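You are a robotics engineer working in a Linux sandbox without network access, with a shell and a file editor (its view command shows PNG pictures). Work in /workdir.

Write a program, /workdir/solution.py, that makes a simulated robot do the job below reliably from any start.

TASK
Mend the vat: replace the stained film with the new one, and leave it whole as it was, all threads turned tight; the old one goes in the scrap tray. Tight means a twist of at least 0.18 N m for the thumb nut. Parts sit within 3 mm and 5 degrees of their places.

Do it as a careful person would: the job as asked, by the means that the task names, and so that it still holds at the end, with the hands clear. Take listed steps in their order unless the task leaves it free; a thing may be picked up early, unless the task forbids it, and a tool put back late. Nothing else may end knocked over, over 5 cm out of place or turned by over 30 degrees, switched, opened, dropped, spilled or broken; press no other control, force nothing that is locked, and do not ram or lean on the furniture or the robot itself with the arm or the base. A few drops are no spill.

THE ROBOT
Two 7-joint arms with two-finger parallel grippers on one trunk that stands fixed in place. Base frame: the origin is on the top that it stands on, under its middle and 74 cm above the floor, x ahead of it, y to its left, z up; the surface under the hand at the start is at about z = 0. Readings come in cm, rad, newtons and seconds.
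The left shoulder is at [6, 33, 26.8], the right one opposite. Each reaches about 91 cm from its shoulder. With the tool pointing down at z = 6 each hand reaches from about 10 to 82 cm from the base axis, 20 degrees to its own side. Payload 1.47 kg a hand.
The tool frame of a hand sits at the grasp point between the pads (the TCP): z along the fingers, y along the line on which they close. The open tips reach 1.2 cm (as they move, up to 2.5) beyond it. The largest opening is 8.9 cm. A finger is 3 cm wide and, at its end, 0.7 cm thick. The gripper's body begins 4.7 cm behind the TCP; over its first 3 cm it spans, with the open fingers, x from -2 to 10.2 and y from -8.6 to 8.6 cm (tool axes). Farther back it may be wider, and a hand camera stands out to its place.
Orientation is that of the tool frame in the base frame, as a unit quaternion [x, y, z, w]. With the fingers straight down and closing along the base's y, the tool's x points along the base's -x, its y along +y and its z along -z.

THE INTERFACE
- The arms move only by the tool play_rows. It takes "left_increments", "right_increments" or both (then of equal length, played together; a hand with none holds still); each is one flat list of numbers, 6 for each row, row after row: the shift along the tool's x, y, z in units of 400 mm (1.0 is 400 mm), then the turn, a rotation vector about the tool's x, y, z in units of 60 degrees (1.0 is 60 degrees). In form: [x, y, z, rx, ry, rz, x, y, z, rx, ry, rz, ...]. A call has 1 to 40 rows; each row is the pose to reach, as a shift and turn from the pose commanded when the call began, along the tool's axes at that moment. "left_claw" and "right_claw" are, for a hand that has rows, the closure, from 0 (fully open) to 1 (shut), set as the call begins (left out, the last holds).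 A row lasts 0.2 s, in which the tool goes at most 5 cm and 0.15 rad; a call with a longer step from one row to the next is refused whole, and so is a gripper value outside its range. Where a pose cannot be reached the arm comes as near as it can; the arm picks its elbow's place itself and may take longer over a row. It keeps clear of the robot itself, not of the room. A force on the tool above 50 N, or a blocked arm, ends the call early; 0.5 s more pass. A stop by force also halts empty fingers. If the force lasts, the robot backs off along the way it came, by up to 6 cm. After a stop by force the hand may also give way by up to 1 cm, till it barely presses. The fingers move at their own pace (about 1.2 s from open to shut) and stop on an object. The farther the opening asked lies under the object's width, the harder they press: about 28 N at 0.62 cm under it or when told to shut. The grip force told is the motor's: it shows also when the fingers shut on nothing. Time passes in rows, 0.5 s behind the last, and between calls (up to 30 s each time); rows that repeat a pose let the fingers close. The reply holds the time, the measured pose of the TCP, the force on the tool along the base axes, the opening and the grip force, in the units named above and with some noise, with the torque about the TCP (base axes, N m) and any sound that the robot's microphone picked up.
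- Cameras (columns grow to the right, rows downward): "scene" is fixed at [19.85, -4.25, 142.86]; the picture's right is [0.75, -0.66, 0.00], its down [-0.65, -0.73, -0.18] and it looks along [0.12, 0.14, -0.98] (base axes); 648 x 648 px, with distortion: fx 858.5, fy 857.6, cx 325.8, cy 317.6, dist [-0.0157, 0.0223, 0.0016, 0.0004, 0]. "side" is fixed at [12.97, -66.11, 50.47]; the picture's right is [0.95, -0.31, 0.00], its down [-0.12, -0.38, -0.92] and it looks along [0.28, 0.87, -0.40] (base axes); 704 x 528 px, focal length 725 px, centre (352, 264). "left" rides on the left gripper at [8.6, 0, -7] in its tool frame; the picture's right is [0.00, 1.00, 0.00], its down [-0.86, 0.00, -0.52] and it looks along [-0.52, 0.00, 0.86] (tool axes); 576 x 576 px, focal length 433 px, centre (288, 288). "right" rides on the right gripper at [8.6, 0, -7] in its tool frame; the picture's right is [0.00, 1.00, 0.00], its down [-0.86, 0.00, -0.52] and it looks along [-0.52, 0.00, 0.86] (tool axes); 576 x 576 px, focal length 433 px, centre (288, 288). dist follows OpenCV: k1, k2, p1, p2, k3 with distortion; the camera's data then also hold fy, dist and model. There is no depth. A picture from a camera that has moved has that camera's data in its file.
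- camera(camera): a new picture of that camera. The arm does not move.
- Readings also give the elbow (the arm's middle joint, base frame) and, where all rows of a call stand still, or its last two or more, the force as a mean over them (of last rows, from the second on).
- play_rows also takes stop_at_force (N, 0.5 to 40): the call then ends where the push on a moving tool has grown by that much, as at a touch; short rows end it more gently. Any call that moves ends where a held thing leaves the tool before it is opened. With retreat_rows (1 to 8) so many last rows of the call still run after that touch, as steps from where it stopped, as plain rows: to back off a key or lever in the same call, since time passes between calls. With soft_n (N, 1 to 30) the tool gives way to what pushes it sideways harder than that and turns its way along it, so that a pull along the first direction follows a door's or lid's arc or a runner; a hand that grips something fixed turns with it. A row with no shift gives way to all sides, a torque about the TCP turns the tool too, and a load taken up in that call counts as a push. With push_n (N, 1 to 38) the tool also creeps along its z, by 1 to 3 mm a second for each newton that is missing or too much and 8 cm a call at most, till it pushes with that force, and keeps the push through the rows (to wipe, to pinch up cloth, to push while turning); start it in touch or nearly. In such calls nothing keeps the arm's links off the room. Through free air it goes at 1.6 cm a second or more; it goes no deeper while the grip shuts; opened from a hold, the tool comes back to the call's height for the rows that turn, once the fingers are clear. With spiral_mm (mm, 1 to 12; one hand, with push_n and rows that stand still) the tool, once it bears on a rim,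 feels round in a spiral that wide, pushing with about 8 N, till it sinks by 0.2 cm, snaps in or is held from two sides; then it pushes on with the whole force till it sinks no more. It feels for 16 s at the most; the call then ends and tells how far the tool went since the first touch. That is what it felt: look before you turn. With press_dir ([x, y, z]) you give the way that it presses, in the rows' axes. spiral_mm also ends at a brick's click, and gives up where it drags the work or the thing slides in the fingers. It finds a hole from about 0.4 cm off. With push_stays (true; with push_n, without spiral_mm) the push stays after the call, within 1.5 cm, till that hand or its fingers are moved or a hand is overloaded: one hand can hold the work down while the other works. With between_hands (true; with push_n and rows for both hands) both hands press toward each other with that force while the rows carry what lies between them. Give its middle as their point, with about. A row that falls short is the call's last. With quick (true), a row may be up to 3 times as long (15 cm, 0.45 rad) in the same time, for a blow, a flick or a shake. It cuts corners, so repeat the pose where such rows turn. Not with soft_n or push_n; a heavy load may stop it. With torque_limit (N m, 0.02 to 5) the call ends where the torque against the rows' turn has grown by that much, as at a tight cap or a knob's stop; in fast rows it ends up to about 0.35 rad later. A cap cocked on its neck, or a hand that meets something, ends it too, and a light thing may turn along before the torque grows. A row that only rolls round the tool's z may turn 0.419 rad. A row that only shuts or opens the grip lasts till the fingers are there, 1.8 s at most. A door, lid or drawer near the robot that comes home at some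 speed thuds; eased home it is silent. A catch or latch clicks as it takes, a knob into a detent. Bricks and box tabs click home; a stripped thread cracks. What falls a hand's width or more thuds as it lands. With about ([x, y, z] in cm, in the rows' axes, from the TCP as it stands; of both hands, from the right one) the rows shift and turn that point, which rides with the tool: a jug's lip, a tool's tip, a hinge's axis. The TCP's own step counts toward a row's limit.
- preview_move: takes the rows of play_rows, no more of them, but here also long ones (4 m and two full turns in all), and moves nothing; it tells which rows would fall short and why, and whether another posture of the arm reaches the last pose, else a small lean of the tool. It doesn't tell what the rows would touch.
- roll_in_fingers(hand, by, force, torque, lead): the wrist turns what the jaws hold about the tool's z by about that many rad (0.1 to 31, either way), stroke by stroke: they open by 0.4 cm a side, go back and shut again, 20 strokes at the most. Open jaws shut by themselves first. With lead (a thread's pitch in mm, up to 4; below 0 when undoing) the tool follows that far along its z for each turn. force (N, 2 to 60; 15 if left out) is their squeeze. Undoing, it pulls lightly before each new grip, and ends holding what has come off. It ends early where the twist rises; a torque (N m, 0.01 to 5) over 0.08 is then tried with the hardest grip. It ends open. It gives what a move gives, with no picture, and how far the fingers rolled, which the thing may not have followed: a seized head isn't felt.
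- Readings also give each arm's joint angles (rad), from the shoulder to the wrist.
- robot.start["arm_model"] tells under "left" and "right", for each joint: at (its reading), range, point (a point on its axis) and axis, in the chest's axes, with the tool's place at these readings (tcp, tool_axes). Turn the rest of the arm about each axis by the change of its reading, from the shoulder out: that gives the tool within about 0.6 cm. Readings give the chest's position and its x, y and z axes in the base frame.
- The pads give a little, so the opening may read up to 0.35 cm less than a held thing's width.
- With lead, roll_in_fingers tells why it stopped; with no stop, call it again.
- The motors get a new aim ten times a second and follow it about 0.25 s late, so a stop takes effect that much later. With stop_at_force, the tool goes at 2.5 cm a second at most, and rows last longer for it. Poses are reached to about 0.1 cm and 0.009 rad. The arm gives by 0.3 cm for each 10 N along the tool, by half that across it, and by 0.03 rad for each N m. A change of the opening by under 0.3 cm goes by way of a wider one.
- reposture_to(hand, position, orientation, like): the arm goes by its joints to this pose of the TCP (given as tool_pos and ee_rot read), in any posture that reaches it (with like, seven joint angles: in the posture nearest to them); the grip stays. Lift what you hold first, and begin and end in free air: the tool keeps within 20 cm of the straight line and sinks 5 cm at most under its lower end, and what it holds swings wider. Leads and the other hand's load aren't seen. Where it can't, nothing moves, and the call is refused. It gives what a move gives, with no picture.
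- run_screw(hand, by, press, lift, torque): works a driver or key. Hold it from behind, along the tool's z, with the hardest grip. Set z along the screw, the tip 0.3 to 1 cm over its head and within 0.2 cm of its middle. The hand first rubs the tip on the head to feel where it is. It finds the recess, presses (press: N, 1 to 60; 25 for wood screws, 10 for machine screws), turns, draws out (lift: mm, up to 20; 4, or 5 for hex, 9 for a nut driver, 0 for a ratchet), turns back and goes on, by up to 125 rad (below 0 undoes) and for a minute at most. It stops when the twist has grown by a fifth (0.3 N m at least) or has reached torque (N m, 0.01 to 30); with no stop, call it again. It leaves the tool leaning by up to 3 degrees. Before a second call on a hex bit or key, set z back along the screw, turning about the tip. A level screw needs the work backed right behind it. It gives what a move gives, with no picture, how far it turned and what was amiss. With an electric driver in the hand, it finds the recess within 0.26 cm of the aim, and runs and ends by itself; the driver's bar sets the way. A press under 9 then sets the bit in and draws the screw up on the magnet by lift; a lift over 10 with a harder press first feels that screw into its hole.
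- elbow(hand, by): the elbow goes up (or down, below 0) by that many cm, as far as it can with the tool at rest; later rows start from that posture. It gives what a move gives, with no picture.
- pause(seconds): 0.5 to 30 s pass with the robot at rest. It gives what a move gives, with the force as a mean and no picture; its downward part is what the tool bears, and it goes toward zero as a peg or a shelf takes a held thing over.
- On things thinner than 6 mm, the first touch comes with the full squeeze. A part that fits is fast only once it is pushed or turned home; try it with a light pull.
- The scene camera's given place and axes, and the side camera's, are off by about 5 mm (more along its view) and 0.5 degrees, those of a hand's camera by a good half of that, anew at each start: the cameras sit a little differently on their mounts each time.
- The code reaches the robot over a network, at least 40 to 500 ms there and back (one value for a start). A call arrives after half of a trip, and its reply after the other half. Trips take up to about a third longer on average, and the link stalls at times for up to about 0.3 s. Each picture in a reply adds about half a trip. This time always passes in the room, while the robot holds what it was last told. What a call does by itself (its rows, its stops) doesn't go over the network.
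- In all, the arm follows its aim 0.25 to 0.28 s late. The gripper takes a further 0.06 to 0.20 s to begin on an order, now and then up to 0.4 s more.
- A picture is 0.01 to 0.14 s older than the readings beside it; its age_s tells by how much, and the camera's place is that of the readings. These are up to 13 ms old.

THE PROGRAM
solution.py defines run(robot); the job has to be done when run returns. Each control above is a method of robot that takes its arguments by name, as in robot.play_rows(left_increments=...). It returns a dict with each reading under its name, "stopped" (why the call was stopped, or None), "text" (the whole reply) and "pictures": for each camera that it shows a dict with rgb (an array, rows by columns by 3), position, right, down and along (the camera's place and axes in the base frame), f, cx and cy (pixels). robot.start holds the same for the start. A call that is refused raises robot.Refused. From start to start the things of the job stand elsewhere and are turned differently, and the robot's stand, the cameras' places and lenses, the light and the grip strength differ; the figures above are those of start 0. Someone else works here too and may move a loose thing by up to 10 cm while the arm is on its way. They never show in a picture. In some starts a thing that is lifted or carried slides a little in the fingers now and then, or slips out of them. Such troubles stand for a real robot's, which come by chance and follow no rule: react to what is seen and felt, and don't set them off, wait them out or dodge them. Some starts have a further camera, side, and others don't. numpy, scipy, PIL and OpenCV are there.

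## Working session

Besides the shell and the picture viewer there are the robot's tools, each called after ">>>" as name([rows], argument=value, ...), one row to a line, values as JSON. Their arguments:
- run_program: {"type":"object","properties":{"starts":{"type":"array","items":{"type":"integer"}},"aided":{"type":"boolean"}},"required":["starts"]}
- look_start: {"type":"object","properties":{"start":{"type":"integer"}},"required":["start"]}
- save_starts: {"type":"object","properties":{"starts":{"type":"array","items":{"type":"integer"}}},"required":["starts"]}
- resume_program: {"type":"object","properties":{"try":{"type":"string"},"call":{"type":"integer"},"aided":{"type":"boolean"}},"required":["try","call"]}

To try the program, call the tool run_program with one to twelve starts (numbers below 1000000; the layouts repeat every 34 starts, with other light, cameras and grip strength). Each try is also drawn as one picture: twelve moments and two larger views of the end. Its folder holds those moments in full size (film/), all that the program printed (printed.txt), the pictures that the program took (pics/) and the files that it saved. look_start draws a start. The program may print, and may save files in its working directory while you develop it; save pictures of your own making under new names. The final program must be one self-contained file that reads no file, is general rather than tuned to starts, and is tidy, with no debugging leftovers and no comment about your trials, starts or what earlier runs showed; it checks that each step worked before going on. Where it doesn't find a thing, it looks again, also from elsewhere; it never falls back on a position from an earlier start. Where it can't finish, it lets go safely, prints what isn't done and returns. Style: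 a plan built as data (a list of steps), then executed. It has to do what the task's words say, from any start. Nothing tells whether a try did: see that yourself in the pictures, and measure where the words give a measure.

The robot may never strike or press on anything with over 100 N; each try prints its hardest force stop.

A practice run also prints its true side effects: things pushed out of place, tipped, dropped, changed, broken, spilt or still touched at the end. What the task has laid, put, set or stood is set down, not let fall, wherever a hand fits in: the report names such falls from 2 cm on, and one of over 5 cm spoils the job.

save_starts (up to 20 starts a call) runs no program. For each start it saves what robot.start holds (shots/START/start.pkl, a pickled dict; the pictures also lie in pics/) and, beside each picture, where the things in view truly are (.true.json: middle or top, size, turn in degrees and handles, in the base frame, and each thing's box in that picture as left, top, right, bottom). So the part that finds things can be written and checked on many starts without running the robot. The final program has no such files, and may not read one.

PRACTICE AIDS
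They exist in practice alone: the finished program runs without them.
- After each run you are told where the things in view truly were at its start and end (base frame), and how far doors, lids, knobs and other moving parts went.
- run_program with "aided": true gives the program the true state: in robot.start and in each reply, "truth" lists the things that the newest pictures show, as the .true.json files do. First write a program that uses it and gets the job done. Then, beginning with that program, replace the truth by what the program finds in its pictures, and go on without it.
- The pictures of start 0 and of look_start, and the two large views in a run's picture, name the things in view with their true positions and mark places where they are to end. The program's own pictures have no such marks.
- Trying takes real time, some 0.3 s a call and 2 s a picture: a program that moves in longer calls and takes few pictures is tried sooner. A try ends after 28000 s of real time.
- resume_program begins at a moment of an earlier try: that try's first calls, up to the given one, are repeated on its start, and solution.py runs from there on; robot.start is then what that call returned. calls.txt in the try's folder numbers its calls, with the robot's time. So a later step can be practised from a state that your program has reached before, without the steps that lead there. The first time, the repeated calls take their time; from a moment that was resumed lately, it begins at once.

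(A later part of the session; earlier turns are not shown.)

>>> run_program(starts=[0,1,2,4,8,9,13,16,21,26,31,33], aided=true)

```text
start 0: the program ran to its end; ended at 25 s after 10 calls; force stops 0; side effects: none; picture: runs/010_start0/film.png
truly, at the start (base frame, cm): vat foot middle [15.3, 13.7, 2.5], turned -59.0 degrees; new film middle [36.1, -1.7, 0.5], turned 18.0 degrees; seal frame middle [15.3, 13.7, 2.2], turned -59.0 degrees; vat wall middle [15.3, 13.7, 4.0], turned -59.0 degrees; thumb nut middle [10.7, 21.4, 5.3], turned -59.0 degrees; thumb nut middle [19.9, 5.9, 5.3], turned -59.0 degrees; stained film middle [15.3, 13.7, 1.4], turned -59.0 degrees; scrap tray top [34.6, 44.5, 0.4], turned 0.0 degrees; vat leaflet middle [62.1, 2.9, 13.3], turned -91.0 degrees; scrap tray middle [34.6, 44.5, 1.3], turned 0.0 degrees; radar scanner middle [39.4, -24.5, 0.8], turned -93.0 degrees; life raft middle [33.1, -25.5, 1.1], turned -92.0 degrees
truly, at the end (base frame, cm): vat foot middle [15.3, 13.7, 2.5], turned -59.0 degrees; new film middle [36.1, -1.7, 0.5], turned 18.0 degrees; seal frame middle [15.3, 13.7, 2.2], turned -59.0 degrees; vat wall middle [15.3, 13.7, 4.0], turned -59.0 degrees; thumb nut middle [10.7, 21.4, 5.3], turned -59.0 degrees; thumb nut middle [19.9, 5.9, 5.3], turned -59.0 degrees; stained film middle [15.3, 13.7, 1.4], turned -59.0 degrees; scrap tray top [34.6, 44.5, 0.4], turned 0.0 degrees; scrap tray middle [34.6, 44.5, 1.3], turned 0.0 degrees; smoke stack middle [33.1, -32.5, 2.0], turned -81.0 degrees; mast middle [39.6, -41.5, 2.6], turned -88.0 degrees; crane jib middle [39.7, -32.7, 1.2], turned -92.0 degrees; anchor windlass middle [33.1, -39.5, 1.2], turned -89.0 degrees; life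 raft middle [33.1, -25.5, 1.1], turned -92.0 degrees; crane post middle [25.6, -39.5, 2.2], turned -101.0 degrees; radar scanner middle [39.4, -24.5, 0.8], turned -93.0 degrees
1.0 -1.0 [ 6.01 33.    0.  ] [  6.01 -33.     0.  ]
       5.4 l play23  p [33.88, 35.3, 34.27] psi 45.43 tilt 8.67 F [-0.3, 0.4, -0.3] T [-0.01, -0.04, 0.02] op 8.90/0 J [-0.1, -0.8, 0.1, 2.4, -0.0, 1.4, 0.7]  ["left joints allow a turn about the tool's z of: [5.236, -3.491]"]
       7.9 l play9  p [35.87, 32.97, 35.71] psi 0.10 tilt 11.36 F [0.2, -0.4, -0.8] T [0.01, -0.01, 0.01] op 8.90/0 J [0.1, -0.8, -0.1, 2.4, -0.1, 1.4, 0.1]  ["left joints allow a turn about the tool's z of: [4.538, -4.189]"]
  [pic 1 left] foot 15.3 13.7 0.0 y-59 t0; new film 36.1 -1.7 0.0 y18 t0; seal 15.3 13.7 1.8 y-59 t0; wall 15.3 13.7 2.7 y-59 t0; nut 10.7 21.4 3.6 y-59 t0; nut 19.9 5.9 3.6 y-59 t0; stained film 15.3 13.7 0.9 y-59 t0; scrap tray 34.6 44.5 0.0 y0 t0
      11.4 l play11  p [22.0, 52.02, 29.92] psi 57.23 tilt 0.16 F [0.2, -0.3, -0.2] T [-0.02, -0.01, -0.02] op 8.90/0 J [-0.4, -0.9, -0.3, 2.5, -0.3, 1.5, 0.4]  ["left joints allow a turn about the tool's z of: [4.887, -4.363]"]
      16.8 r play23  p [36.75, 1.65, 33.27] psi 54.51 tilt 8.10 F [-0.5, -0.8, 0.6] T [-0.01, -0.02, 0.02] op 8.87/0 J [0.7, -0.2, 0.1, 2.0, 0.0, 1.2, -0.1]  ["right joints allow a turn about the tool's z of: [3.142, -2.967]"]
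      19.7 r play11  p [35.88, -0.02, 35.66] psi 0.10 tilt 11.36 F [0.3, 0.3, 0.3] T [0.02, -0.04, 0.03] op 8.87/0 J [0.6, -0.2, 0.3, 1.9, -0.1, 1.3, 0.9]  ["right joints allow a turn about the tool's z of: [2.269, -4.014]"]
  [pic 2 right] foot 15.3 13.7 0.0 y-59 t0; new film 36.1 -1.7 0.0 y18 t0; seal 15.3 13.7 1.8 y-59 t0; wall 15.3 13.7 2.7 y-59 t0; nut 10.7 21.4 3.6 y-59 t0; nut 19.9 5.9 3.6 y-59 t0; stained film 15.3 13.7 0.9 y-59 t0; scrap tray 34.6 44.5 0.0 y0 t0
      24.0 r play16  p [35.74, -33.06, 35.66] psi 0.03 tilt 11.60 F [0.2, -0.7, -0.5] T [-0.01, 0.02, 0.03] op 8.87/0 J [0.4, -0.8, -0.3, 2.4, -0.3, 1.4, 0.3]  ["right joints allow a turn about the tool's z of: [4.538, -4.538]"]
  [pic 3 right] foot 15.3 13.7 0.0 y-59 t0; new film 36.1 -1.7 0.0 y18 t0; seal 15.3 13.7 1.8 y-59 t0; wall 15.3 13.7 2.7 y-59 t0; nut 10.7 21.4 3.6 y-59 t0; nut 19.9 5.9 3.6 y-59 t0; stained film 15.3 13.7 0.9 y-59 t0; scrap tray 34.6 44.5 0.0 y0 t0

start 1: the program ran to its end; ended at 25 s after 10 calls; force stops 0; side effects: none; picture: runs/010_start1/film.png
truly, at the start (base frame, cm): vat foot middle [22.6, -10.2, 2.5], turned -124.0 degrees; new film middle [29.3, -40.0, 0.5], turned -4.0 degrees; seal frame middle [22.6, -10.2, 2.2], turned -124.0 degrees; vat wall middle [22.6, -10.2, 4.0], turned -124.0 degrees; thumb nut middle [27.7, -2.8, 5.3], turned -124.0 degrees; thumb nut middle [17.6, -17.6, 5.3], turned -124.0 degrees; stained film middle [22.6, -10.2, 1.4], turned -124.0 degrees; scrap tray top [34.6, 14.5, 0.4], turned 0.0 degrees; vat leaflet middle [53.1, -24.5, 13.3], turned -95.0 degrees; scrap tray middle [34.6, 14.5, 1.3], turned 0.0 degrees
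truly, at the end (base frame, cm): vat foot middle [22.6, -10.2, 2.5], turned -124.0 degrees; new film middle [29.3, -40.0, 0.5], turned -4.0 degrees; seal frame middle [22.6, -10.2, 2.2], turned -124.0 degrees; vat wall middle [22.6, -10.2, 4.0], turned -124.0 degrees; thumb nut middle [27.7, -2.8, 5.3], turned -124.0 degrees; thumb nut middle [17.6, -17.6, 5.3], turned -124.0 degrees; stained film middle [22.6, -10.2, 1.4], turned -124.0 degrees; scrap tray top [34.6, 14.5, 0.4], turned 0.0 degrees; battery pack middle [18.8, 52.0, 1.1], turned -101.0 degrees; vent cap middle [28.3, 52.0, 1.3], turned -90.0 degrees; charcoal cartridge middle [36.8, 58.0, 2.9], turned -90.0 degrees; vat leaflet middle [53.1, -24.5, 13.3], turned -95.0 degrees; radar scanner middle [39.4, -54.5, 0.8], turned -93.0 degrees; life raft middle [33.1, -55.5, 1.1], turned -92.0 degrees; towing post middle [25.6, -55.5, 1.4], turned -86.0 degrees; smoke stack middle [33.1, -62.5, 2.0], turned -81.0 degrees
1.0 -1.0 [ 5.99 32.99  0.  ] [  5.99 -33.01   0.  ]
       5.3 l play23  p [36.28, 28.27, 35.3] psi -38.82 tilt 9.23 F [-0.1, 0.1, -0.7] T [0.0, -0.03, 0.01] op 8.87/0 J [0.1, -0.7, -0.0, 2.3, 0.1, 1.4, -0.6]  ["left joints allow a turn about the tool's z of: [4.014, -4.887]"]
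       7.4 l play7  p [35.89, 33.01, 35.71] psi -0.13 tilt 11.48 F [1.3, -0.5, 0.0] T [0.02, -0.03, 0.01] op 8.87/0 J [-0.1, -0.8, 0.1, 2.4, 0.1, 1.4, -0.1]  ["left joints allow a turn about the tool's z of: [4.538, -4.538]"]
  [pic 1 left] foot 22.6 -10.2 0.0 y-124 t0; new film 29.3 -40.0 0.0 y-4 t0; seal 22.6 -10.2 1.8 y-124 t0; wall 22.6 -10.2 2.7 y-124 t0; nut 27.7 -2.8 3.6 y-124 t0; nut 17.6 -17.6 3.6 y-124 t0; stained film 22.6 -10.2 0.9 y-124 t0; scrap tray 34.6 14.5 0.0 y0 t0
      10.7 l play11  p [21.92, 52.08, 29.95] psi 57.39 tilt 0.11 F [0.0, -0.4, 0.1] T [0.01, 0.0, -0.02] op 8.87/0 J [-0.6, -0.8, -0.2, 2.5, -0.1, 1.5, 0.3]  ["left joints allow a turn about the tool's z of: [4.887, -4.363]"]
      16.1 r play23  p [35.45, -6.46, 35.05] psi 66.60 tilt 7.36 F [1.1, -0.8, -0.4] T [-0.02, 0.0, 0.0] op 8.90/0 J [0.8, -0.4, -0.0, 2.1, 0.0, 1.3, -0.5]  ["right joints allow a turn about the tool's z of: [3.665, -2.793]"]
      19.6 r play14  p [35.86, 0.09, 35.66] psi -0.01 tilt 11.14 F [-0.1, 0.0, -0.2] T [-0.02, 0.0, 0.01] op 8.90/0 J [0.6, -0.2, 0.3, 1.9, -0.1, 1.3, 0.9]  ["right joints allow a turn about the tool's z of: [2.269, -4.014]"]
  [pic 2 right] foot 22.6 -10.2 0.0 y-124 t0; new film 29.3 -40.0 0.0 y-4 t0; seal 22.6 -10.2 1.8 y-124 t0; wall 22.6 -10.2 2.7 y-124 t0; nut 27.7 -2.8 3.6 y-124 t0; nut 17.6 -17.6 3.6 y-124 t0; stained film 22.6 -10.2 0.9 y-124 t0; scrap tray 34.6 14.5 0.0 y0 t0
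      23.9 r play16  p [35.91, -33.13, 35.56] psi 0.23 tilt 12.05 F [-0.5, -0.1, -0.4] T [0.0, -0.03, -0.02] op 8.90/0 J [0.4, -0.8, -0.3, 2.4, -0.3, 1.4, 0.3]  ["right joints allow a turn about the tool's z of: [4.538, -4.538]"]
  [pic 3 right] foot 22.6 -10.2 0.0 y-124 t0; new film 29.3 -40.0 0.0 y-4 t0; seal 22.6 -10.2 1.8 y-124 t0; wall 22.6 -10.2 2.7 y-124 t0; nut 27.7 -2.8 3.6 y-124 t0; nut 17.6 -17.6 3.6 y-124 t0; stained film 22.6 -10.2 0.9 y-124 t0

start 2: the program ran to its end; ended at 20 s after 10 calls; force stops 0; side effects: none; picture: runs/010_start2/film.png
truly, at the start (base frame, cm): vat foot middle [15.9, -15.1, 2.5], turned -41.0 degrees; new film middle [34.4, -38.8, 0.5], turned 14.0 degrees; seal frame middle [15.9, -15.1, 2.2], turned -41.0 degrees; vat wall middle [15.9, -15.1, 4.0], turned -41.0 degrees; thumb nut middle [9.1, -9.1, 5.3], turned -41.0 degrees; thumb nut middle [22.7, -21.0, 5.3], turned -41.0 degrees; stained film middle [15.9, -15.1, 1.4], turned -41.0 degrees; scrap tray top [34.6, 14.5, 0.4], turned 0.0 degrees; radar scanner middle [39.4, -54.5, 0.8], turned -93.0 degrees; life raft middle [33.1, -55.5, 1.1], turned -92.0 degrees; vat leaflet middle [62.1, -5.9, 13.3], turned -94.0 degrees; deckhouse middle [47.1, -63.0, 1.7], turned -91.0 degrees; smoke stack middle [33.1, -62.5, 2.0], turned -81.0 degrees; crane jib middle [39.7, -62.7, 1.2], turned -92.0 degrees; towing post middle [25.6, -55.5, 1.4], turned -86.0 degrees; scrap tray middle [34.6, 14.5, 1.3], turned 0.0 degrees
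truly, at the end (base frame, cm): vat foot middle [15.9, -15.1, 2.5], turned -41.0 degrees; new film middle [34.4, -38.8, 0.5], turned 14.0 degrees; seal frame middle [15.9, -15.1, 2.2], turned -41.0 degrees; vat wall middle [15.9, -15.1, 4.0], turned -41.0 degrees; thumb nut middle [9.1, -9.1, 5.3], turned -41.0 degrees; thumb nut middle [22.7, -21.0, 5.3], turned -41.0 degrees; stained film middle [15.9, -15.1, 1.4], turned -41.0 degrees; scrap tray top [34.6, 14.5, 0.4], turned 0.0 degrees; battery pack middle [18.8, 52.0, 1.1], turned -101.0 degrees; vent cap middle [28.3, 52.0, 1.3], turned -90.0 degrees; charcoal cartridge middle [36.8, 58.0, 2.9], turned -90.0 degrees; filter chassis middle [26.8, 73.0, 1.1], turned -90.0 degrees; radar scanner middle [39.4, -54.5, 0.8], turned -93.0 degrees; life raft middle [33.1, -55.5, 1.1], turned -92.0 degrees; towing post middle [25.6, -55.5, 1.4], turned -86.0 degrees
1.0 -1.0 [ 6. 33.  0.] [  6. -33.   0.]
       5.3 l play23  p [36.28, 27.47, 34.85] psi -29.92 tilt 10.00 F [0.0, -0.3, -1.2] T [0.04, 0.02, -0.01] op 8.91/0 J [0.1, -0.7, -0.0, 2.4, 0.1, 1.3, -0.4]  ["left joints allow a turn about the tool's z of: [4.189, -4.712]"]
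       6.8 l play5  p [35.82, 32.99, 35.75] psi 0.01 tilt 11.25 F [1.2, 0.0, 0.5] T [-0.03, -0.02, 0.0] op 8.91/0 J [-0.1, -0.8, 0.0, 2.4, 0.0, 1.4, -0.0]  ["left joints allow a turn about the tool's z of: [4.538, -4.538]"]
  [pic 1 left] foot 15.9 -15.1 0.0 y-41 t0; new film 34.4 -38.8 0.0 y14 t0; seal 15.9 -15.1 1.8 y-41 t0; wall 15.9 -15.1 2.7 y-41 t0; nut 9.1 -9.1 3.6 y-41 t0; nut 22.7 -21.0 3.6 y-41 t0; stained film 15.9 -15.1 0.9 y-41 t0
       9.8 l play11  p [21.76, 52.14, 29.57] psi 57.23 tilt 0.23 F [0.5, 0.6, 0.2] T [0.0, 0.02, 0.01] op 8.91/0 J [-0.5, -0.8, -0.2, 2.5, -0.2, 1.5, 0.3]  ["left joints allow a turn about the tool's z of: [4.887, -4.363]"]
      15.0 r play23  p [36.28, -1.82, 35.27] psi -6.57 tilt 10.92 F [-0.1, -0.5, 0.2] T [0.01, 0.02, -0.01] op 8.87/0 J [-0.2, -0.4, 0.9, 2.0, 0.2, 1.3, 0.7]  ["right joints allow a turn about the tool's z of: [2.793, -4.014]"]
      16.0 r play2  p [35.76, -0.04, 35.62] psi 0.02 tilt 11.71 F [-0.2, -0.3, -0.5] T [-0.03, 0.04, -0.01] op 8.87/0 J [-0.2, -0.4, 0.9, 2.0, 0.2, 1.3, 0.7]  ["right joints allow a turn about the tool's z of: [2.967, -3.84]"]
  [pic 2 right] foot 15.9 -15.1 0.0 y-41 t0; new film 34.4 -38.8 0.0 y14 t0; seal 15.9 -15.1 1.8 y-41 t0; wall 15.9 -15.1 2.7 y-41 t0; nut 9.1 -9.1 3.6 y-41 t0; nut 22.7 -21.0 3.6 y-41 t0; stained film 15.9 -15.1 0.9 y-41 t0; scrap tray 34.6 14.5 0.0 y0 t0
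      20.0 r play16  p [35.76, -32.85, 35.88] psi -0.22 tilt 11.25 F [0.0, 0.1, 0.5] T [-0.02, 0.01, 0.0] op 8.87/0 J [-0.2, -0.8, 0.1, 2.4, 0.1, 1.4, -0.1]  ["right joints allow a turn about the tool's z of: [4.538, -4.538]"]
  [pic 3 right] foot 15.9 -15.1 0.0 y-41 t0; new film 34.4 -38.8 0.0 y14 t0; seal 15.9 -15.1 1.8 y-41 t0; wall 15.9 -15.1 2.7 y-41 t0; nut 9.1 -9.1 3.6 y-41 t0; nut 22.7 -21.0 3.6 y-41 t0; stained film 15.9 -15.1 0.9 y-41 t0

start 4: the program ran to its end; ended at 24 s after 10 calls; force stops 0; side effects: none; picture: runs/010_start4/film.png
truly, at the start (base frame, cm): vat foot middle [21.2, -10.2, 2.5], turned -113.0 degrees; new film middle [29.8, -30.2, 0.5], turned 10.0 degrees; seal frame middle [21.2, -10.2, 2.2], turned -113.0 degrees; vat wall middle [21.2, -10.2, 4.0], turned -113.0 degrees; thumb nut middle [24.7, -1.9, 5.3], turned -113.0 degrees; thumb nut middle [17.6, -18.5, 5.3], turned -113.0 degrees; stained film middle [21.2, -10.2, 1.4], turned -113.0 degrees; scrap tray top [24.6, 14.5, 0.4], turned 0.0 degrees; vat leaflet middle [53.3, -17.2, 13.3], turned -88.0 degrees; scrap tray middle [24.6, 14.5, 1.3], turned 0.0 degrees; radar scanner middle [29.4, -54.5, 0.8], turned -93.0 degrees
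truly, at the end (base frame, cm): vat foot middle [21.2, -10.2, 2.5], turned -113.0 degrees; new film middle [29.8, -30.2, 0.5], turned 10.0 degrees; seal frame middle [21.2, -10.2, 2.2], turned -113.0 degrees; vat wall middle [21.2, -10.2, 4.0], turned -113.0 degrees; thumb nut middle [24.7, -1.9, 5.3], turned -113.0 degrees; thumb nut middle [17.6, -18.5, 5.3], turned -113.0 degrees; stained film middle [21.2, -10.2, 1.4], turned -113.0 degrees; scrap tray top [24.6, 14.5, 0.4], turned 0.0 degrees; charcoal cartridge middle [26.8, 58.0, 2.9], turned -90.0 degrees; vent cap middle [18.3, 52.0, 1.3], turned -90.0 degrees; battery pack middle [8.8, 52.0, 1.1], turned -101.0 degrees; vat leaflet middle [53.3, -17.2, 13.3], turned -88.0 degrees; filter chassis middle [16.8, 73.0, 1.1], turned -90.0 degrees; filter leaflet middle [46.6, 73.0, 13.3], turned -90.0 degrees; radar scanner middle [29.4, -54.5, 0.8], turned -93.0 degrees; life raft middle [23.1, -55.5, 1.1], turned -92.0 degrees
1.0 -1.0 [ 5.98 33.01  0.  ] [  5.98 -32.99   0.  ]
       5.3 l play23  p [37.76, 27.69, 33.75] psi -39.63 tilt 9.14 F [0.0, -0.9, -0.1] T [-0.02, 0.01, 0.04] op 8.91/0 J [0.0, -0.6, 0.0, 2.3, 0.1, 1.3, -0.6]  ["left joints allow a turn about the tool's z of: [3.84, -4.887]"]
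       7.3 l play7  p [35.9, 32.88, 35.72] psi 0.22 tilt 11.36 F [-0.1, -0.4, -0.4] T [0.0, 0.0, 0.01] op 8.91/0 J [-0.2, -0.8, 0.1, 2.4, 0.1, 1.4, -0.1]  ["left joints allow a turn about the tool's z of: [4.538, -4.538]"]
  [pic 1 left] foot 21.2 -10.2 0.0 y-113 t0; new film 29.8 -30.2 0.0 y10 t0; seal 21.2 -10.2 1.8 y-113 t0; wall 21.2 -10.2 2.7 y-113 t0; nut 24.7 -1.9 3.6 y-113 t0; nut 17.6 -18.5 3.6 y-113 t0; stained film 21.2 -10.2 0.9 y-113 t0; scrap tray 24.6 14.5 0.0 y0 t0
      10.1 l play10  p [21.91, 52.1, 30.11] psi 57.13 tilt 0.34 F [0.2, -0.5, -0.7] T [-0.03, -0.04, 0.0] op 8.91/0 J [-0.7, -0.8, -0.1, 2.5, -0.1, 1.5, 0.2]  ["left joints allow a turn about the tool's z of: [4.887, -4.363]"]
      15.4 r play23  p [37.44, -9.2, 33.04] psi 72.80 tilt 6.88 F [-0.1, -1.2, -0.2] T [0.0, 0.04, -0.02] op 8.89/0 J [1.1, -0.4, -0.4, 2.1, -0.1, 1.3, -0.5]  ["right joints allow a turn about the tool's z of: [3.84, -3.491]"]
      19.2 r play16  p [35.86, 0.02, 35.69] psi -0.10 tilt 11.48 F [0.1, 0.1, -0.4] T [0.02, 0.03, 0.0] op 8.89/0 J [0.9, -0.2, -0.0, 1.9, -0.2, 1.3, 1.0]  ["right joints allow a turn about the tool's z of: [2.094, -4.014]"]
  [pic 2 right] foot 21.2 -10.2 0.0 y-113 t0; new film 29.8 -30.2 0.0 y10 t0; seal 21.2 -10.2 1.8 y-113 t0; wall 21.2 -10.2 2.7 y-113 t0; nut 24.7 -1.9 3.6 y-113 t0; nut 17.6 -18.5 3.6 y-113 t0; stained film 21.2 -10.2 0.9 y-113 t0; scrap tray 24.6 14.5 0.0 y0 t0
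      23.3 r play16  p [35.88, -33.16, 35.71] psi -0.02 tilt 11.25 F [-0.4, -0.5, -0.7] T [0.02, 0.01, 0.01] op 8.89/0 J [0.7, -0.9, -0.4, 2.3, -0.4, 1.5, 0.4]  ["right joints allow a turn about the tool's z of: [4.538, -4.538]"]
  [pic 3 right] foot 21.2 -10.2 0.0 y-113 t0; new film 29.8 -30.2 0.0 y10 t0; seal 21.2 -10.2 1.8 y-113 t0; wall 21.2 -10.2 2.7 y-113 t0; nut 24.7 -1.9 3.6 y-113 t0; nut 17.6 -18.5 3.6 y-113 t0; stained film 21.2 -10.2 0.9 y-113 t0

start 8: the program ran to its end; ended at 23 s after 10 calls; force stops 0; side effects: none; picture: runs/010_start8/film.png
truly, at the start (base frame, cm): vat foot middle [26.0, -16.6, 2.5], turned -125.0 degrees; new film middle [22.4, -42.1, 0.5], turned 10.0 degrees; seal frame middle [26.0, -16.6, 2.2], turned -125.0 degrees; vat wall middle [26.0, -16.6, 4.0], turned -125.0 degrees; thumb nut middle [31.1, -9.2, 5.3], turned -125.0 degrees; thumb nut middle [20.9, -24.0, 5.3], turned -125.0 degrees; stained film middle [26.0, -16.6, 1.4], turned -125.0 degrees; scrap tray top [24.6, 14.5, 0.4], turned 0.0 degrees; vat leaflet middle [50.4, -12.6, 13.3], turned -93.0 degrees; radar scanner middle [29.4, -54.5, 0.8], turned -93.0 degrees; deckhouse middle [37.1, -63.0, 1.7], turned -91.0 degrees; life raft middle [23.1, -55.5, 1.1], turned -92.0 degrees; scrap tray middle [24.6, 14.5, 1.3], turned 0.0 degrees; crane jib middle [29.7, -62.7, 1.2], turned -92.0 degrees; tug leaflet middle [53.0, -72.0, 13.3], turned -90.0 degrees; smoke stack middle [23.1, -62.5, 2.0], turned -81.0 degrees
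truly, at the end (base frame, cm): vat foot middle [26.0, -16.6, 2.5], turned -125.0 degrees; new film middle [22.4, -42.1, 0.5], turned 10.0 degrees; seal frame middle [26.0, -16.6, 2.2], turned -125.0 degrees; vat wall middle [26.0, -16.6, 4.0], turned -125.0 degrees; thumb nut middle [31.1, -9.2, 5.3], turned -125.0 degrees; thumb nut middle [20.9, -24.0, 5.3], turned -125.0 degrees; stained film middle [26.0, -16.6, 1.4], turned -125.0 degrees; scrap tray top [24.6, 14.5, 0.4], turned 0.0 degrees; charcoal cartridge middle [26.8, 58.0, 2.9], turned -90.0 degrees; vent cap middle [18.3, 52.0, 1.3], turned -90.0 degrees; battery pack middle [8.8, 52.0, 1.1], turned -101.0 degrees; filter chassis middle [16.8, 73.0, 1.1], turned -90.0 degrees; vat leaflet middle [50.4, -12.6, 13.3], turned -93.0 degrees; filter leaflet middle [46.7, 73.0, 13.3], turned -90.0 degrees; radar scanner middle [29.4, -54.5, 0.8], turned -93.0 degrees; life raft middle [23.1, -55.5, 1.1], turned -92.0 degrees
1.0 -1.0 [ 6.01 33.01  0.  ] [  6.01 -32.99   0.  ]
       5.4 l play23  p [37.94, 27.68, 33.73] psi -40.14 tilt 9.04 F [0.3, 0.3, 0.2] T [0.04, -0.01, 0.01] op 8.90/0 J [0.0, -0.6, 0.1, 2.3, 0.1, 1.3, -0.7]  ["left joints allow a turn about the tool's z of: [3.84, -4.887]"]
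       7.5 l play7  p [35.89, 33.06, 35.65] psi -0.15 tilt 11.48 F [-0.1, -0.1, -1.1] T [0.02, -0.03, 0.03] op 8.90/0 J [-0.2, -0.8, 0.1, 2.4, 0.1, 1.4, -0.1]  ["left joints allow a turn about the tool's z of: [4.538, -4.538]"]
  [pic 1 left] foot 26.0 -16.6 0.0 y-125 t0; new film 22.4 -42.1 0.0 y10 t0; seal 26.0 -16.6 1.8 y-125 t0; wall 26.0 -16.6 2.7 y-125 t0; nut 31.1 -9.2 3.6 y-125 t0; nut 20.9 -24.0 3.6 y-125 t0; stained film 26.0 -16.6 0.9 y-125 t0
      10.9 l play11  p [21.74, 52.11, 30.01] psi 57.39 tilt 0.11 F [-0.2, 0.1, -0.7] T [-0.05, 0.0, -0.03] op 8.90/0 J [-0.7, -0.8, -0.1, 2.5, -0.1, 1.5, 0.2]  ["left joints allow a turn about the tool's z of: [4.887, -4.363]"]
      16.2 r play23  p [36.26, -3.16, 34.82] psi -13.04 tilt 10.52 F [0.0, -0.2, 0.0] T [0.0, 0.0, 0.01] op 8.88/0 J [-0.1, -0.4, 0.8, 2.0, 0.2, 1.3, 0.9]  ["right joints allow a turn about the tool's z of: [2.793, -4.189]"]
      17.6 r play3  p [35.96, 0.19, 35.67] psi -0.02 tilt 11.59 F [0.5, -0.3, 0.0] T [-0.02, -0.02, -0.02] op 8.88/0 J [-0.1, -0.3, 0.8, 1.9, 0.1, 1.3, 0.7]  ["right joints allow a turn about the tool's z of: [2.967, -3.84]"]
  [pic 2 right] foot 26.0 -16.6 0.0 y-125 t0; new film 22.4 -42.1 0.0 y10 t0; seal 26.0 -16.6 1.8 y-125 t0; wall 26.0 -16.6 2.7 y-125 t0; nut 31.1 -9.2 3.6 y-125 t0; nut 20.9 -24.0 3.6 y-125 t0; stained film 26.0 -16.6 0.9 y-125 t0; scrap tray 24.6 14.5 0.0 y0 t0
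      21.9 r play16  p [35.6, -33.06, 35.57] psi 0.16 tilt 11.26 F [0.3, 0.7, 0.5] T [-0.05, 0.01, -0.03] op 8.88/0 J [-0.1, -0.8, 0.1, 2.4, 0.1, 1.4, -0.1]  ["right joints allow a turn about the tool's z of: [4.538, -4.538]"]
  [pic 3 right] foot 26.0 -16.6 0.0 y-125 t0; new film 22.4 -42.1 0.0 y10 t0; seal 26.0 -16.6 1.8 y-125 t0; wall 26.0 -16.6 2.7 y-125 t0; nut 31.1 -9.2 3.6 y-125 t0; nut 20.9 -24.0 3.6 y-125 t0; stained film 26.0 -16.6 0.9 y-125 t0

start 9: the program ran to its end; ended at 23 s after 10 calls; force stops 0; side effects: none; picture: runs/010_start9/film.png
truly, at the start (base frame, cm): vat foot middle [18.9, -10.9, 2.5], turned -78.0 degrees; new film middle [31.8, -22.1, 0.5], turned 29.0 degrees; seal frame middle [18.9, -10.9, 2.2], turned -78.0 degrees; vat wall middle [18.9, -10.9, 4.0], turned -78.0 degrees; thumb nut middle [17.0, -2.1, 5.3], turned -78.0 degrees; thumb nut middle [20.8, -19.7, 5.3], turned -78.0 degrees; stained film middle [18.9, -10.9, 1.4], turned -78.0 degrees; scrap tray top [34.6, 24.5, 0.4], turned 0.0 degrees; vat leaflet middle [59.7, -8.7, 13.3], turned -88.0 degrees; scrap tray middle [34.6, 24.5, 1.3], turned 0.0 degrees
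truly, at the end (base frame, cm): vat foot middle [18.9, -10.9, 2.5], turned -78.0 degrees; new film middle [31.8, -22.1, 0.5], turned 29.0 degrees; seal frame middle [18.9, -10.9, 2.2], turned -78.0 degrees; vat wall middle [18.9, -10.9, 4.0], turned -78.0 degrees; thumb nut middle [17.0, -2.1, 5.3], turned -78.0 degrees; thumb nut middle [20.8, -19.7, 5.3], turned -78.0 degrees; stained film middle [18.9, -10.9, 1.4], turned -78.0 degrees; scrap tray top [34.6, 24.5, 0.4], turned 0.0 degrees; battery pack middle [18.8, 62.0, 1.1], turned -101.0 degrees; vent cap middle [28.3, 62.0, 1.3], turned -90.0 degrees; charcoal cartridge middle [36.8, 68.0, 2.9], turned -90.0 degrees; radar scanner middle [39.4, -44.5, 0.8], turned -93.0 degrees; life raft middle [33.1, -45.5, 1.1], turned -92.0 degrees; towing post middle [25.6, -45.5, 1.4], turned -86.0 degrees; smoke stack middle [33.1, -52.5, 2.0], turned -81.0 degrees; crane jib middle [39.7, -52.7, 1.2], turned -92.0 degrees
1.0 -1.0 [ 5.99 33.    0.  ] [  5.99 -33.     0.  ]
       5.3 l play23  p [36.13, 28.71, 35.27] psi -38.17 tilt 8.96 F [-0.7, -0.3, -0.2] T [0.05, 0.01, -0.02] op 8.89/0 J [0.3, -0.7, -0.2, 2.3, -0.1, 1.4, -0.5]  ["left joints allow a turn about the tool's z of: [4.014, -5.061]"]
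       7.2 l play7  p [35.89, 33.0, 35.73] psi 0.34 tilt 11.36 F [-0.2, -0.6, -0.4] T [0.0, -0.01, 0.0] op 8.89/0 J [0.1, -0.8, -0.1, 2.4, -0.1, 1.4, 0.1]  ["left joints allow a turn about the tool's z of: [4.538, -4.538]"]
  [pic 1 left] foot 18.9 -10.9 0.0 y-78 t0; new film 31.8 -22.1 0.0 y29 t0; seal 18.9 -10.9 1.8 y-78 t0; wall 18.9 -10.9 2.7 y-78 t0; nut 17.0 -2.1 3.6 y-78 t0; nut 20.8 -19.7 3.6 y-78 t0; stained film 18.9 -10.9 0.9 y-78 t0; scrap tray 34.6 24.5 0.0 y0 t0
      10.0 l play10  p [21.93, 52.23, 29.93] psi 57.13 tilt 0.11 F [0.2, 0.8, 1.3] T [0.0, 0.01, -0.03] op 8.89/0 J [-0.4, -0.9, -0.3, 2.5, -0.3, 1.5, 0.4]  ["left joints allow a turn about the tool's z of: [4.887, -4.363]"]
      15.2 r play23  p [38.86, -8.95, 31.17] psi 72.00 tilt 6.72 F [-1.1, -0.3, -0.4] T [-0.05, -0.02, 0.01] op 8.88/0 J [1.2, -0.4, -0.6, 2.1, -0.1, 1.2, -0.5]  ["right joints allow a turn about the tool's z of: [3.665, -3.316]"]
      18.9 r play16  p [35.82, -0.03, 35.68] psi 0.01 tilt 11.48 F [-1.2, 1.1, 0.3] T [-0.04, -0.03, 0.03] op 8.88/0 J [1.1, -0.2, -0.1, 1.9, -0.2, 1.3, 1.0]  ["right joints allow a turn about the tool's z of: [2.094, -4.189]"]
  [pic 2 right] foot 18.9 -10.9 0.0 y-78 t0; new film 31.8 -22.1 0.0 y29 t0; seal 18.9 -10.9 1.8 y-78 t0; wall 18.9 -10.9 2.7 y-78 t0; nut 17.0 -2.1 3.6 y-78 t0; nut 20.8 -19.7 3.6 y-78 t0; stained film 18.9 -10.9 0.9 y-78 t0; scrap tray 34.6 24.5 0.0 y0 t0
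      22.9 r play16  p [35.84, -33.0, 35.83] psi 0.09 tilt 11.14 F [0.0, 0.5, 0.6] T [-0.02, 0.02, -0.04] op 8.88/0 J [0.8, -0.9, -0.5, 2.3, -0.5, 1.5, 0.5]  ["right joints allow a turn about the tool's z of: [4.538, -4.538]"]
  [pic 3 right] foot 18.9 -10.9 0.0 y-78 t0; new film 31.8 -22.1 0.0 y29 t0; seal 18.9 -10.9 1.8 y-78 t0; wall 18.9 -10.9 2.7 y-78 t0; nut 17.0 -2.1 3.6 y-78 t0; nut 20.8 -19.7 3.6 y-78 t0; stained film 18.9 -10.9 0.9 y-78 t0

start 13: the program ran to its end; ended at 24 s after 10 calls; force stops 0; side effects: none; picture: runs/010_start13/film.png
truly, at the start (base frame, cm): vat foot middle [18.2, 0.6, 2.5], turned -110.0 degrees; new film middle [20.0, -17.5, 0.5], turned -14.0 degrees; seal frame middle [18.2, 0.6, 2.2], turned -110.0 degrees; vat wall middle [18.2, 0.6, 4.0], turned -110.0 degrees; thumb nut middle [21.2, 9.1, 5.3], turned -110.0 degrees; thumb nut middle [15.1, -7.8, 5.3], turned -110.0 degrees; stained film middle [18.2, 0.6, 1.4], turned -110.0 degrees; scrap tray top [34.6, 34.5, 0.4], turned 0.0 degrees; vat leaflet middle [51.3, -3.9, 13.3], turned -94.0 degrees; scrap tray middle [34.6, 34.5, 1.3], turned 0.0 degrees; radar scanner middle [39.4, -34.5, 0.8], turned -93.0 degrees
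truly, at the end (base frame, cm): vat foot middle [18.2, 0.6, 2.5], turned -110.0 degrees; new film middle [20.0, -17.5, 0.5], turned -14.0 degrees; seal frame middle [18.2, 0.6, 2.2], turned -110.0 degrees; vat wall middle [18.2, 0.6, 4.0], turned -110.0 degrees; thumb nut middle [21.2, 9.1, 5.3], turned -110.0 degrees; thumb nut middle [15.1, -7.8, 5.3], turned -110.0 degrees; stained film middle [18.2, 0.6, 1.4], turned -110.0 degrees; scrap tray top [34.6, 34.5, 0.4], turned 0.0 degrees; life raft middle [33.1, -35.5, 1.1], turned -92.0 degrees; radar scanner middle [39.4, -34.5, 0.8], turned -93.0 degrees; smoke stack middle [33.1, -42.5, 2.0], turned -81.0 degrees; towing post middle [25.6, -35.5, 1.4], turned -86.0 degrees; scrap tray middle [34.6, 34.5, 1.3], turned 0.0 degrees; crane jib middle [39.7, -42.7, 1.2], turned -92.0 degrees; bollard middle [25.6, -42.5, 1.0], turned -102.0 degrees; deckhouse middle [47.1, -43.0, 1.7], turned -91.0 degrees
1.0 -1.0 [ 5.98 33.01  0.  ] [  5.98 -32.99   0.  ]
       5.2 l play23  p [35.96, 33.8, 35.3] psi 54.67 tilt 8.26 F [-0.5, 0.0, -0.5] T [-0.01, -0.05, 0.02] op 8.88/0 J [-0.2, -0.7, 0.2, 2.3, 0.0, 1.4, 0.9]  ["left joints allow a turn about the tool's z of: [5.411, -3.665]"]
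       8.0 l play11  p [35.84, 32.99, 35.62] psi 0.11 tilt 11.36 F [-0.9, 0.5, 0.7] T [0.01, -0.03, 0.02] op 8.88/0 J [0.1, -0.8, -0.1, 2.4, -0.0, 1.4, 0.0]  ["left joints allow a turn about the tool's z of: [4.538, -4.538]"]
  [pic 1 left] foot 18.2 0.6 0.0 y-110 t0; new film 20.0 -17.5 0.0 y-14 t0; seal 18.2 0.6 1.8 y-110 t0; wall 18.2 0.6 2.7 y-110 t0; nut 21.2 9.1 3.6 y-110 t0; nut 15.1 -7.8 3.6 y-110 t0; stained film 18.2 0.6 0.9 y-110 t0; scrap tray 34.6 34.5 0.0 y0 t0
      10.9 l play11  p [22.01, 51.97, 30.03] psi 57.23 tilt 0.41 F [-0.4, 0.0, -0.8] T [0.04, 0.0, 0.04] op 8.88/0 J [-0.4, -0.9, -0.3, 2.5, -0.2, 1.5, 0.4]  ["left joints allow a turn about the tool's z of: [4.887, -4.363]"]
      16.1 r play23  p [39.42, -0.79, 34.25] psi 61.20 tilt 7.35 F [-0.5, 0.3, 0.7] T [0.03, 0.0, -0.01] op 8.88/0 J [0.5, -0.2, 0.3, 1.9, 0.1, 1.3, -0.4]  ["right joints allow a turn about the tool's z of: [3.491, -2.618]"]
      19.3 r play13  p [35.86, -0.02, 35.65] psi 0.35 tilt 11.59 F [0.0, 0.0, 0.1] T [0.01, -0.01, -0.05] op 8.88/0 J [0.4, -0.3, 0.5, 2.0, -0.0, 1.3, 0.8]  ["right joints allow a turn about the tool's z of: [2.269, -4.014]"]
  [pic 2 right] foot 18.2 0.6 0.0 y-110 t0; new film 20.0 -17.5 0.0 y-14 t0; seal 18.2 0.6 1.8 y-110 t0; wall 18.2 0.6 2.7 y-110 t0; nut 21.2 9.1 3.6 y-110 t0; nut 15.1 -7.8 3.6 y-110 t0; stained film 18.2 0.6 0.9 y-110 t0; scrap tray 34.6 34.5 0.0 y0 t0
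      23.3 r play16  p [35.63, -33.08, 35.69] psi -0.33 tilt 11.36 F [-0.9, -0.1, 0.3] T [-0.01, 0.03, -0.01] op 8.88/0 J [0.2, -0.8, -0.1, 2.4, -0.1, 1.4, 0.1]  ["right joints allow a turn about the tool's z of: [4.538, -4.538]"]
  [pic 3 right] foot 18.2 0.6 0.0 y-110 t0; new film 20.0 -17.5 0.0 y-14 t0; seal 18.2 0.6 1.8 y-110 t0; wall 18.2 0.6 2.7 y-110 t0; nut 21.2 9.1 3.6 y-110 t0; nut 15.1 -7.8 3.6 y-110 t0; stained film 18.2 0.6 0.9 y-110 t0; scrap tray 34.6 34.5 0.0 y0 t0

start 16: the program ran to its end; ended at 27 s after 10 calls; force stops 0; side effects: none; picture: runs/010_start16/film.png
truly, at the start (base frame, cm): vat foot middle [14.4, -8.7, 2.5], turned -93.0 degrees; new film middle [25.8, -29.8, 0.5], turned -11.0 degrees; seal frame middle [14.4, -8.7, 2.2], turned -93.0 degrees; vat wall middle [14.4, -8.7, 4.0], turned -93.0 degrees; thumb nut middle [14.9, 0.2, 5.3], turned -93.0 degrees; thumb nut middle [13.8, -17.7, 5.3], turned -93.0 degrees; stained film middle [14.4, -8.7, 1.4], turned -93.0 degrees; scrap tray top [34.6, 19.5, 0.4], turned 0.0 degrees; scrap tray middle [34.6, 19.5, 1.3], turned 0.0 degrees; vat leaflet middle [58.1, -16.9, 13.3], turned -102.0 degrees; radar scanner middle [39.4, -49.5, 0.8], turned -93.0 degrees; life raft middle [33.1, -50.5, 1.1], turned -92.0 degrees; towing post middle [25.6, -50.5, 1.4], turned -86.0 degrees
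truly, at the end (base frame, cm): vat foot middle [14.4, -8.7, 2.5], turned -93.0 degrees; new film middle [25.8, -29.8, 0.5], turned -11.0 degrees; seal frame middle [14.4, -8.7, 2.2], turned -93.0 degrees; vat wall middle [14.4, -8.7, 4.0], turned -93.0 degrees; thumb nut middle [14.9, 0.2, 5.3], turned -93.0 degrees; thumb nut middle [13.8, -17.7, 5.3], turned -93.0 degrees; stained film middle [14.4, -8.7, 1.4], turned -93.0 degrees; scrap tray top [34.6, 19.5, 0.4], turned 0.0 degrees; vent cap middle [28.3, 57.0, 1.3], turned -90.0 degrees; battery pack middle [18.8, 57.0, 1.1], turned -101.0 degrees; charcoal cartridge middle [36.8, 63.0, 2.9], turned -90.0 degrees; vat leaflet middle [58.1, -16.9, 13.3], turned -102.0 degrees; radar scanner middle [39.4, -49.5, 0.8], turned -93.0 degrees; life raft middle [33.1, -50.5, 1.1], turned -92.0 degrees; towing post middle [25.6, -50.5, 1.4], turned -86.0 degrees; smoke stack middle [33.1, -57.5, 2.0], turned -81.0 degrees
1.0 -1.0 [ 6.   33.01  0.  ] [  6.   -32.99   0.  ]
       5.5 l play23  p [37.82, 28.55, 32.93] psi -43.81 tilt 8.86 F [-0.2, 0.2, -0.3] T [-0.01, -0.05, 0.0] op 8.86/0 J [0.2, -0.6, -0.1, 2.4, 0.0, 1.3, -0.7]  ["left joints allow a turn about the tool's z of: [3.84, -5.061]"]
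       7.9 l play8  p [35.92, 33.02, 35.7] psi -0.01 tilt 11.48 F [-0.7, 1.3, 0.9] T [0.05, 0.01, -0.05] op 8.86/0 J [-0.1, -0.8, 0.0, 2.4, 0.0, 1.3, -0.0]  ["left joints allow a turn about the tool's z of: [4.538, -4.538]"]
  [pic 1 left] foot 14.4 -8.7 0.0 y-93 t0; new film 25.8 -29.8 0.0 y-11 t0; seal 14.4 -8.7 1.8 y-93 t0; wall 14.4 -8.7 2.7 y-93 t0; nut 14.9 0.2 3.6 y-93 t0; nut 13.8 -17.7 3.6 y-93 t0; stained film 14.4 -8.7 0.9 y-93 t0; scrap tray 34.6 19.5 0.0 y0 t0
      11.4 l play11  p [21.98, 52.08, 30.1] psi 57.39 tilt 0.26 F [0.1, 0.1, 0.5] T [0.03, 0.0, 0.01] op 8.86/0 J [-0.6, -0.8, -0.2, 2.5, -0.2, 1.5, 0.3]  ["left joints allow a turn about the tool's z of: [4.887, -4.363]"]
      16.9 r play23  p [38.78, -11.06, 35.03] psi 75.59 tilt 6.56 F [-0.7, 0.6, 0.6] T [0.03, 0.02, -0.01] op 8.86/0 J [1.2, -0.4, -0.6, 2.1, -0.2, 1.4, -0.6]  ["right joints allow a turn about the tool's z of: [3.84, -3.316]"]
      21.1 r play17  p [35.81, -0.01, 35.69] psi -0.01 tilt 11.48 F [0.2, 0.1, 0.8] T [-0.01, -0.01, -0.04] op 8.86/0 J [1.1, -0.2, -0.2, 1.9, -0.2, 1.3, 1.0]  ["right joints allow a turn about the tool's z of: [2.094, -4.189]"]
  [pic 2 right] foot 14.4 -8.7 0.0 y-93 t0; new film 25.8 -29.8 0.0 y-11 t0; seal 14.4 -8.7 1.8 y-93 t0; wall 14.4 -8.7 2.7 y-93 t0; nut 14.9 0.2 3.6 y-93 t0; nut 13.8 -17.7 3.6 y-93 t0; stained film 14.4 -8.7 0.9 y-93 t0; scrap tray 34.6 19.5 0.0 y0 t0
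      25.5 r play16  p [35.83, -33.13, 35.7] psi -0.08 tilt 11.60 F [0.3, -0.2, -0.3] T [0.01, -0.03, 0.02] op 8.86/0 J [0.8, -0.9, -0.5, 2.3, -0.5, 1.5, 0.5]  ["right joints allow a turn about the tool's z of: [4.538, -4.538]"]
  [pic 3 right] foot 14.4 -8.7 0.0 y-93 t0; new film 25.8 -29.8 0.0 y-11 t0; seal 14.4 -8.7 1.8 y-93 t0; wall 14.4 -8.7 2.7 y-93 t0; nut 14.9 0.2 3.6 y-93 t0; nut 13.8 -17.7 3.6 y-93 t0; stained film 14.4 -8.7 0.9 y-93 t0

start 21: the program ran to its end; ended at 23 s after 10 calls; force stops 0; side effects: none; picture: runs/010_start21/film.png
truly, at the start (base frame, cm): vat foot middle [33.2, 9.5, 2.5], turned -141.0 degrees; new film middle [22.7, -16.1, 0.5], turned -10.0 degrees; seal frame middle [33.2, 9.5, 2.2], turned -141.0 degrees; vat wall middle [33.2, 9.5, 4.0], turned -141.0 degrees; thumb nut middle [40.2, 15.2, 5.3], turned -141.0 degrees; thumb nut middle [26.2, 3.8, 5.3], turned -141.0 degrees; stained film middle [33.2, 9.5, 1.4], turned -141.0 degrees; scrap tray top [34.6, 34.5, 0.4], turned 0.0 degrees; vat leaflet middle [58.7, -0.7, 13.3], turned -84.0 degrees; scrap tray middle [34.6, 34.5, 1.3], turned 0.0 degrees; vent cap middle [28.3, 72.0, 1.3], turned -90.0 degrees; charcoal cartridge middle [36.8, 78.0, 2.9], turned -90.0 degrees
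truly, at the end (base frame, cm): vat foot middle [33.2, 9.5, 2.5], turned -141.0 degrees; new film middle [22.7, -16.1, 0.5], turned -10.0 degrees; seal frame middle [33.2, 9.5, 2.2], turned -141.0 degrees; vat wall middle [33.2, 9.5, 4.0], turned -141.0 degrees; thumb nut middle [40.2, 15.2, 5.3], turned -141.0 degrees; thumb nut middle [26.2, 3.8, 5.3], turned -141.0 degrees; stained film middle [33.2, 9.5, 1.4], turned -141.0 degrees; scrap tray top [34.6, 34.5, 0.4], turned 0.0 degrees; life raft middle [33.1, -35.5, 1.1], turned -92.0 degrees; radar scanner middle [39.4, -34.5, 0.8], turned -93.0 degrees; vent cap middle [28.3, 72.0, 1.3], turned -90.0 degrees; battery pack middle [18.8, 72.0, 1.1], turned -101.0 degrees; smoke stack middle [33.1, -42.5, 2.0], turned -81.0 degrees; towing post middle [25.6, -35.5, 1.4], turned -86.0 degrees; scrap tray middle [34.6, 34.5, 1.3], turned 0.0 degrees; crane jib middle [39.7, -42.7, 1.2], turned -92.0 degrees
1.0 -1.0 [ 6.02 33.    0.  ] [  6.02 -33.     0.  ]
       5.3 l play23  p [37.21, 36.29, 34.22] psi 47.16 tilt 8.48 F [0.1, -0.2, 0.5] T [0.0, 0.01, 0.03] op 8.90/0 J [-0.0, -0.7, 0.0, 2.3, -0.1, 1.4, 0.8]  ["left joints allow a turn about the tool's z of: [5.236, -3.665]"]
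       7.6 l play9  p [35.77, 33.04, 35.63] psi -0.10 tilt 11.48 F [-0.1, -0.3, -0.6] T [0.03, 0.0, -0.02] op 8.90/0 J [0.2, -0.8, -0.1, 2.4, -0.1, 1.4, 0.1]  ["left joints allow a turn about the tool's z of: [4.538, -4.538]"]
  [pic 1 left] foot 33.2 9.5 0.0 y-141 t0; new film 22.7 -16.1 0.0 y-10 t0; seal 33.2 9.5 1.8 y-141 t0; wall 33.2 9.5 2.7 y-141 t0; nut 40.2 15.2 3.6 y-141 t0; nut 26.2 3.8 3.6 y-141 t0; stained film 33.2 9.5 0.9 y-141 t0; scrap tray 34.6 34.5 0.0 y0 t0
      10.8 l play11  p [22.03, 51.92, 30.0] psi 57.64 tilt 0.26 F [0.4, -0.1, 0.4] T [0.03, -0.02, 0.02] op 8.90/0 J [-0.3, -0.9, -0.4, 2.5, -0.3, 1.5, 0.5]  ["left joints allow a turn about the tool's z of: [4.887, -4.363]"]
      15.9 r play23  p [39.07, 1.45, 32.15] psi 58.06 tilt 7.96 F [0.3, -0.2, -0.3] T [-0.02, 0.06, 0.03] op 8.87/0 J [0.7, -0.1, 0.1, 1.9, 0.0, 1.2, -0.2]  ["right joints allow a turn about the tool's z of: [3.316, -2.793]"]
      18.9 r play12  p [35.89, -0.04, 35.68] psi -0.10 tilt 11.71 F [-0.2, 0.3, -0.3] T [0.03, -0.02, 0.0] op 8.87/0 J [0.6, -0.2, 0.3, 1.9, -0.1, 1.3, 0.9]  ["right joints allow a turn about the tool's z of: [2.269, -4.014]"]
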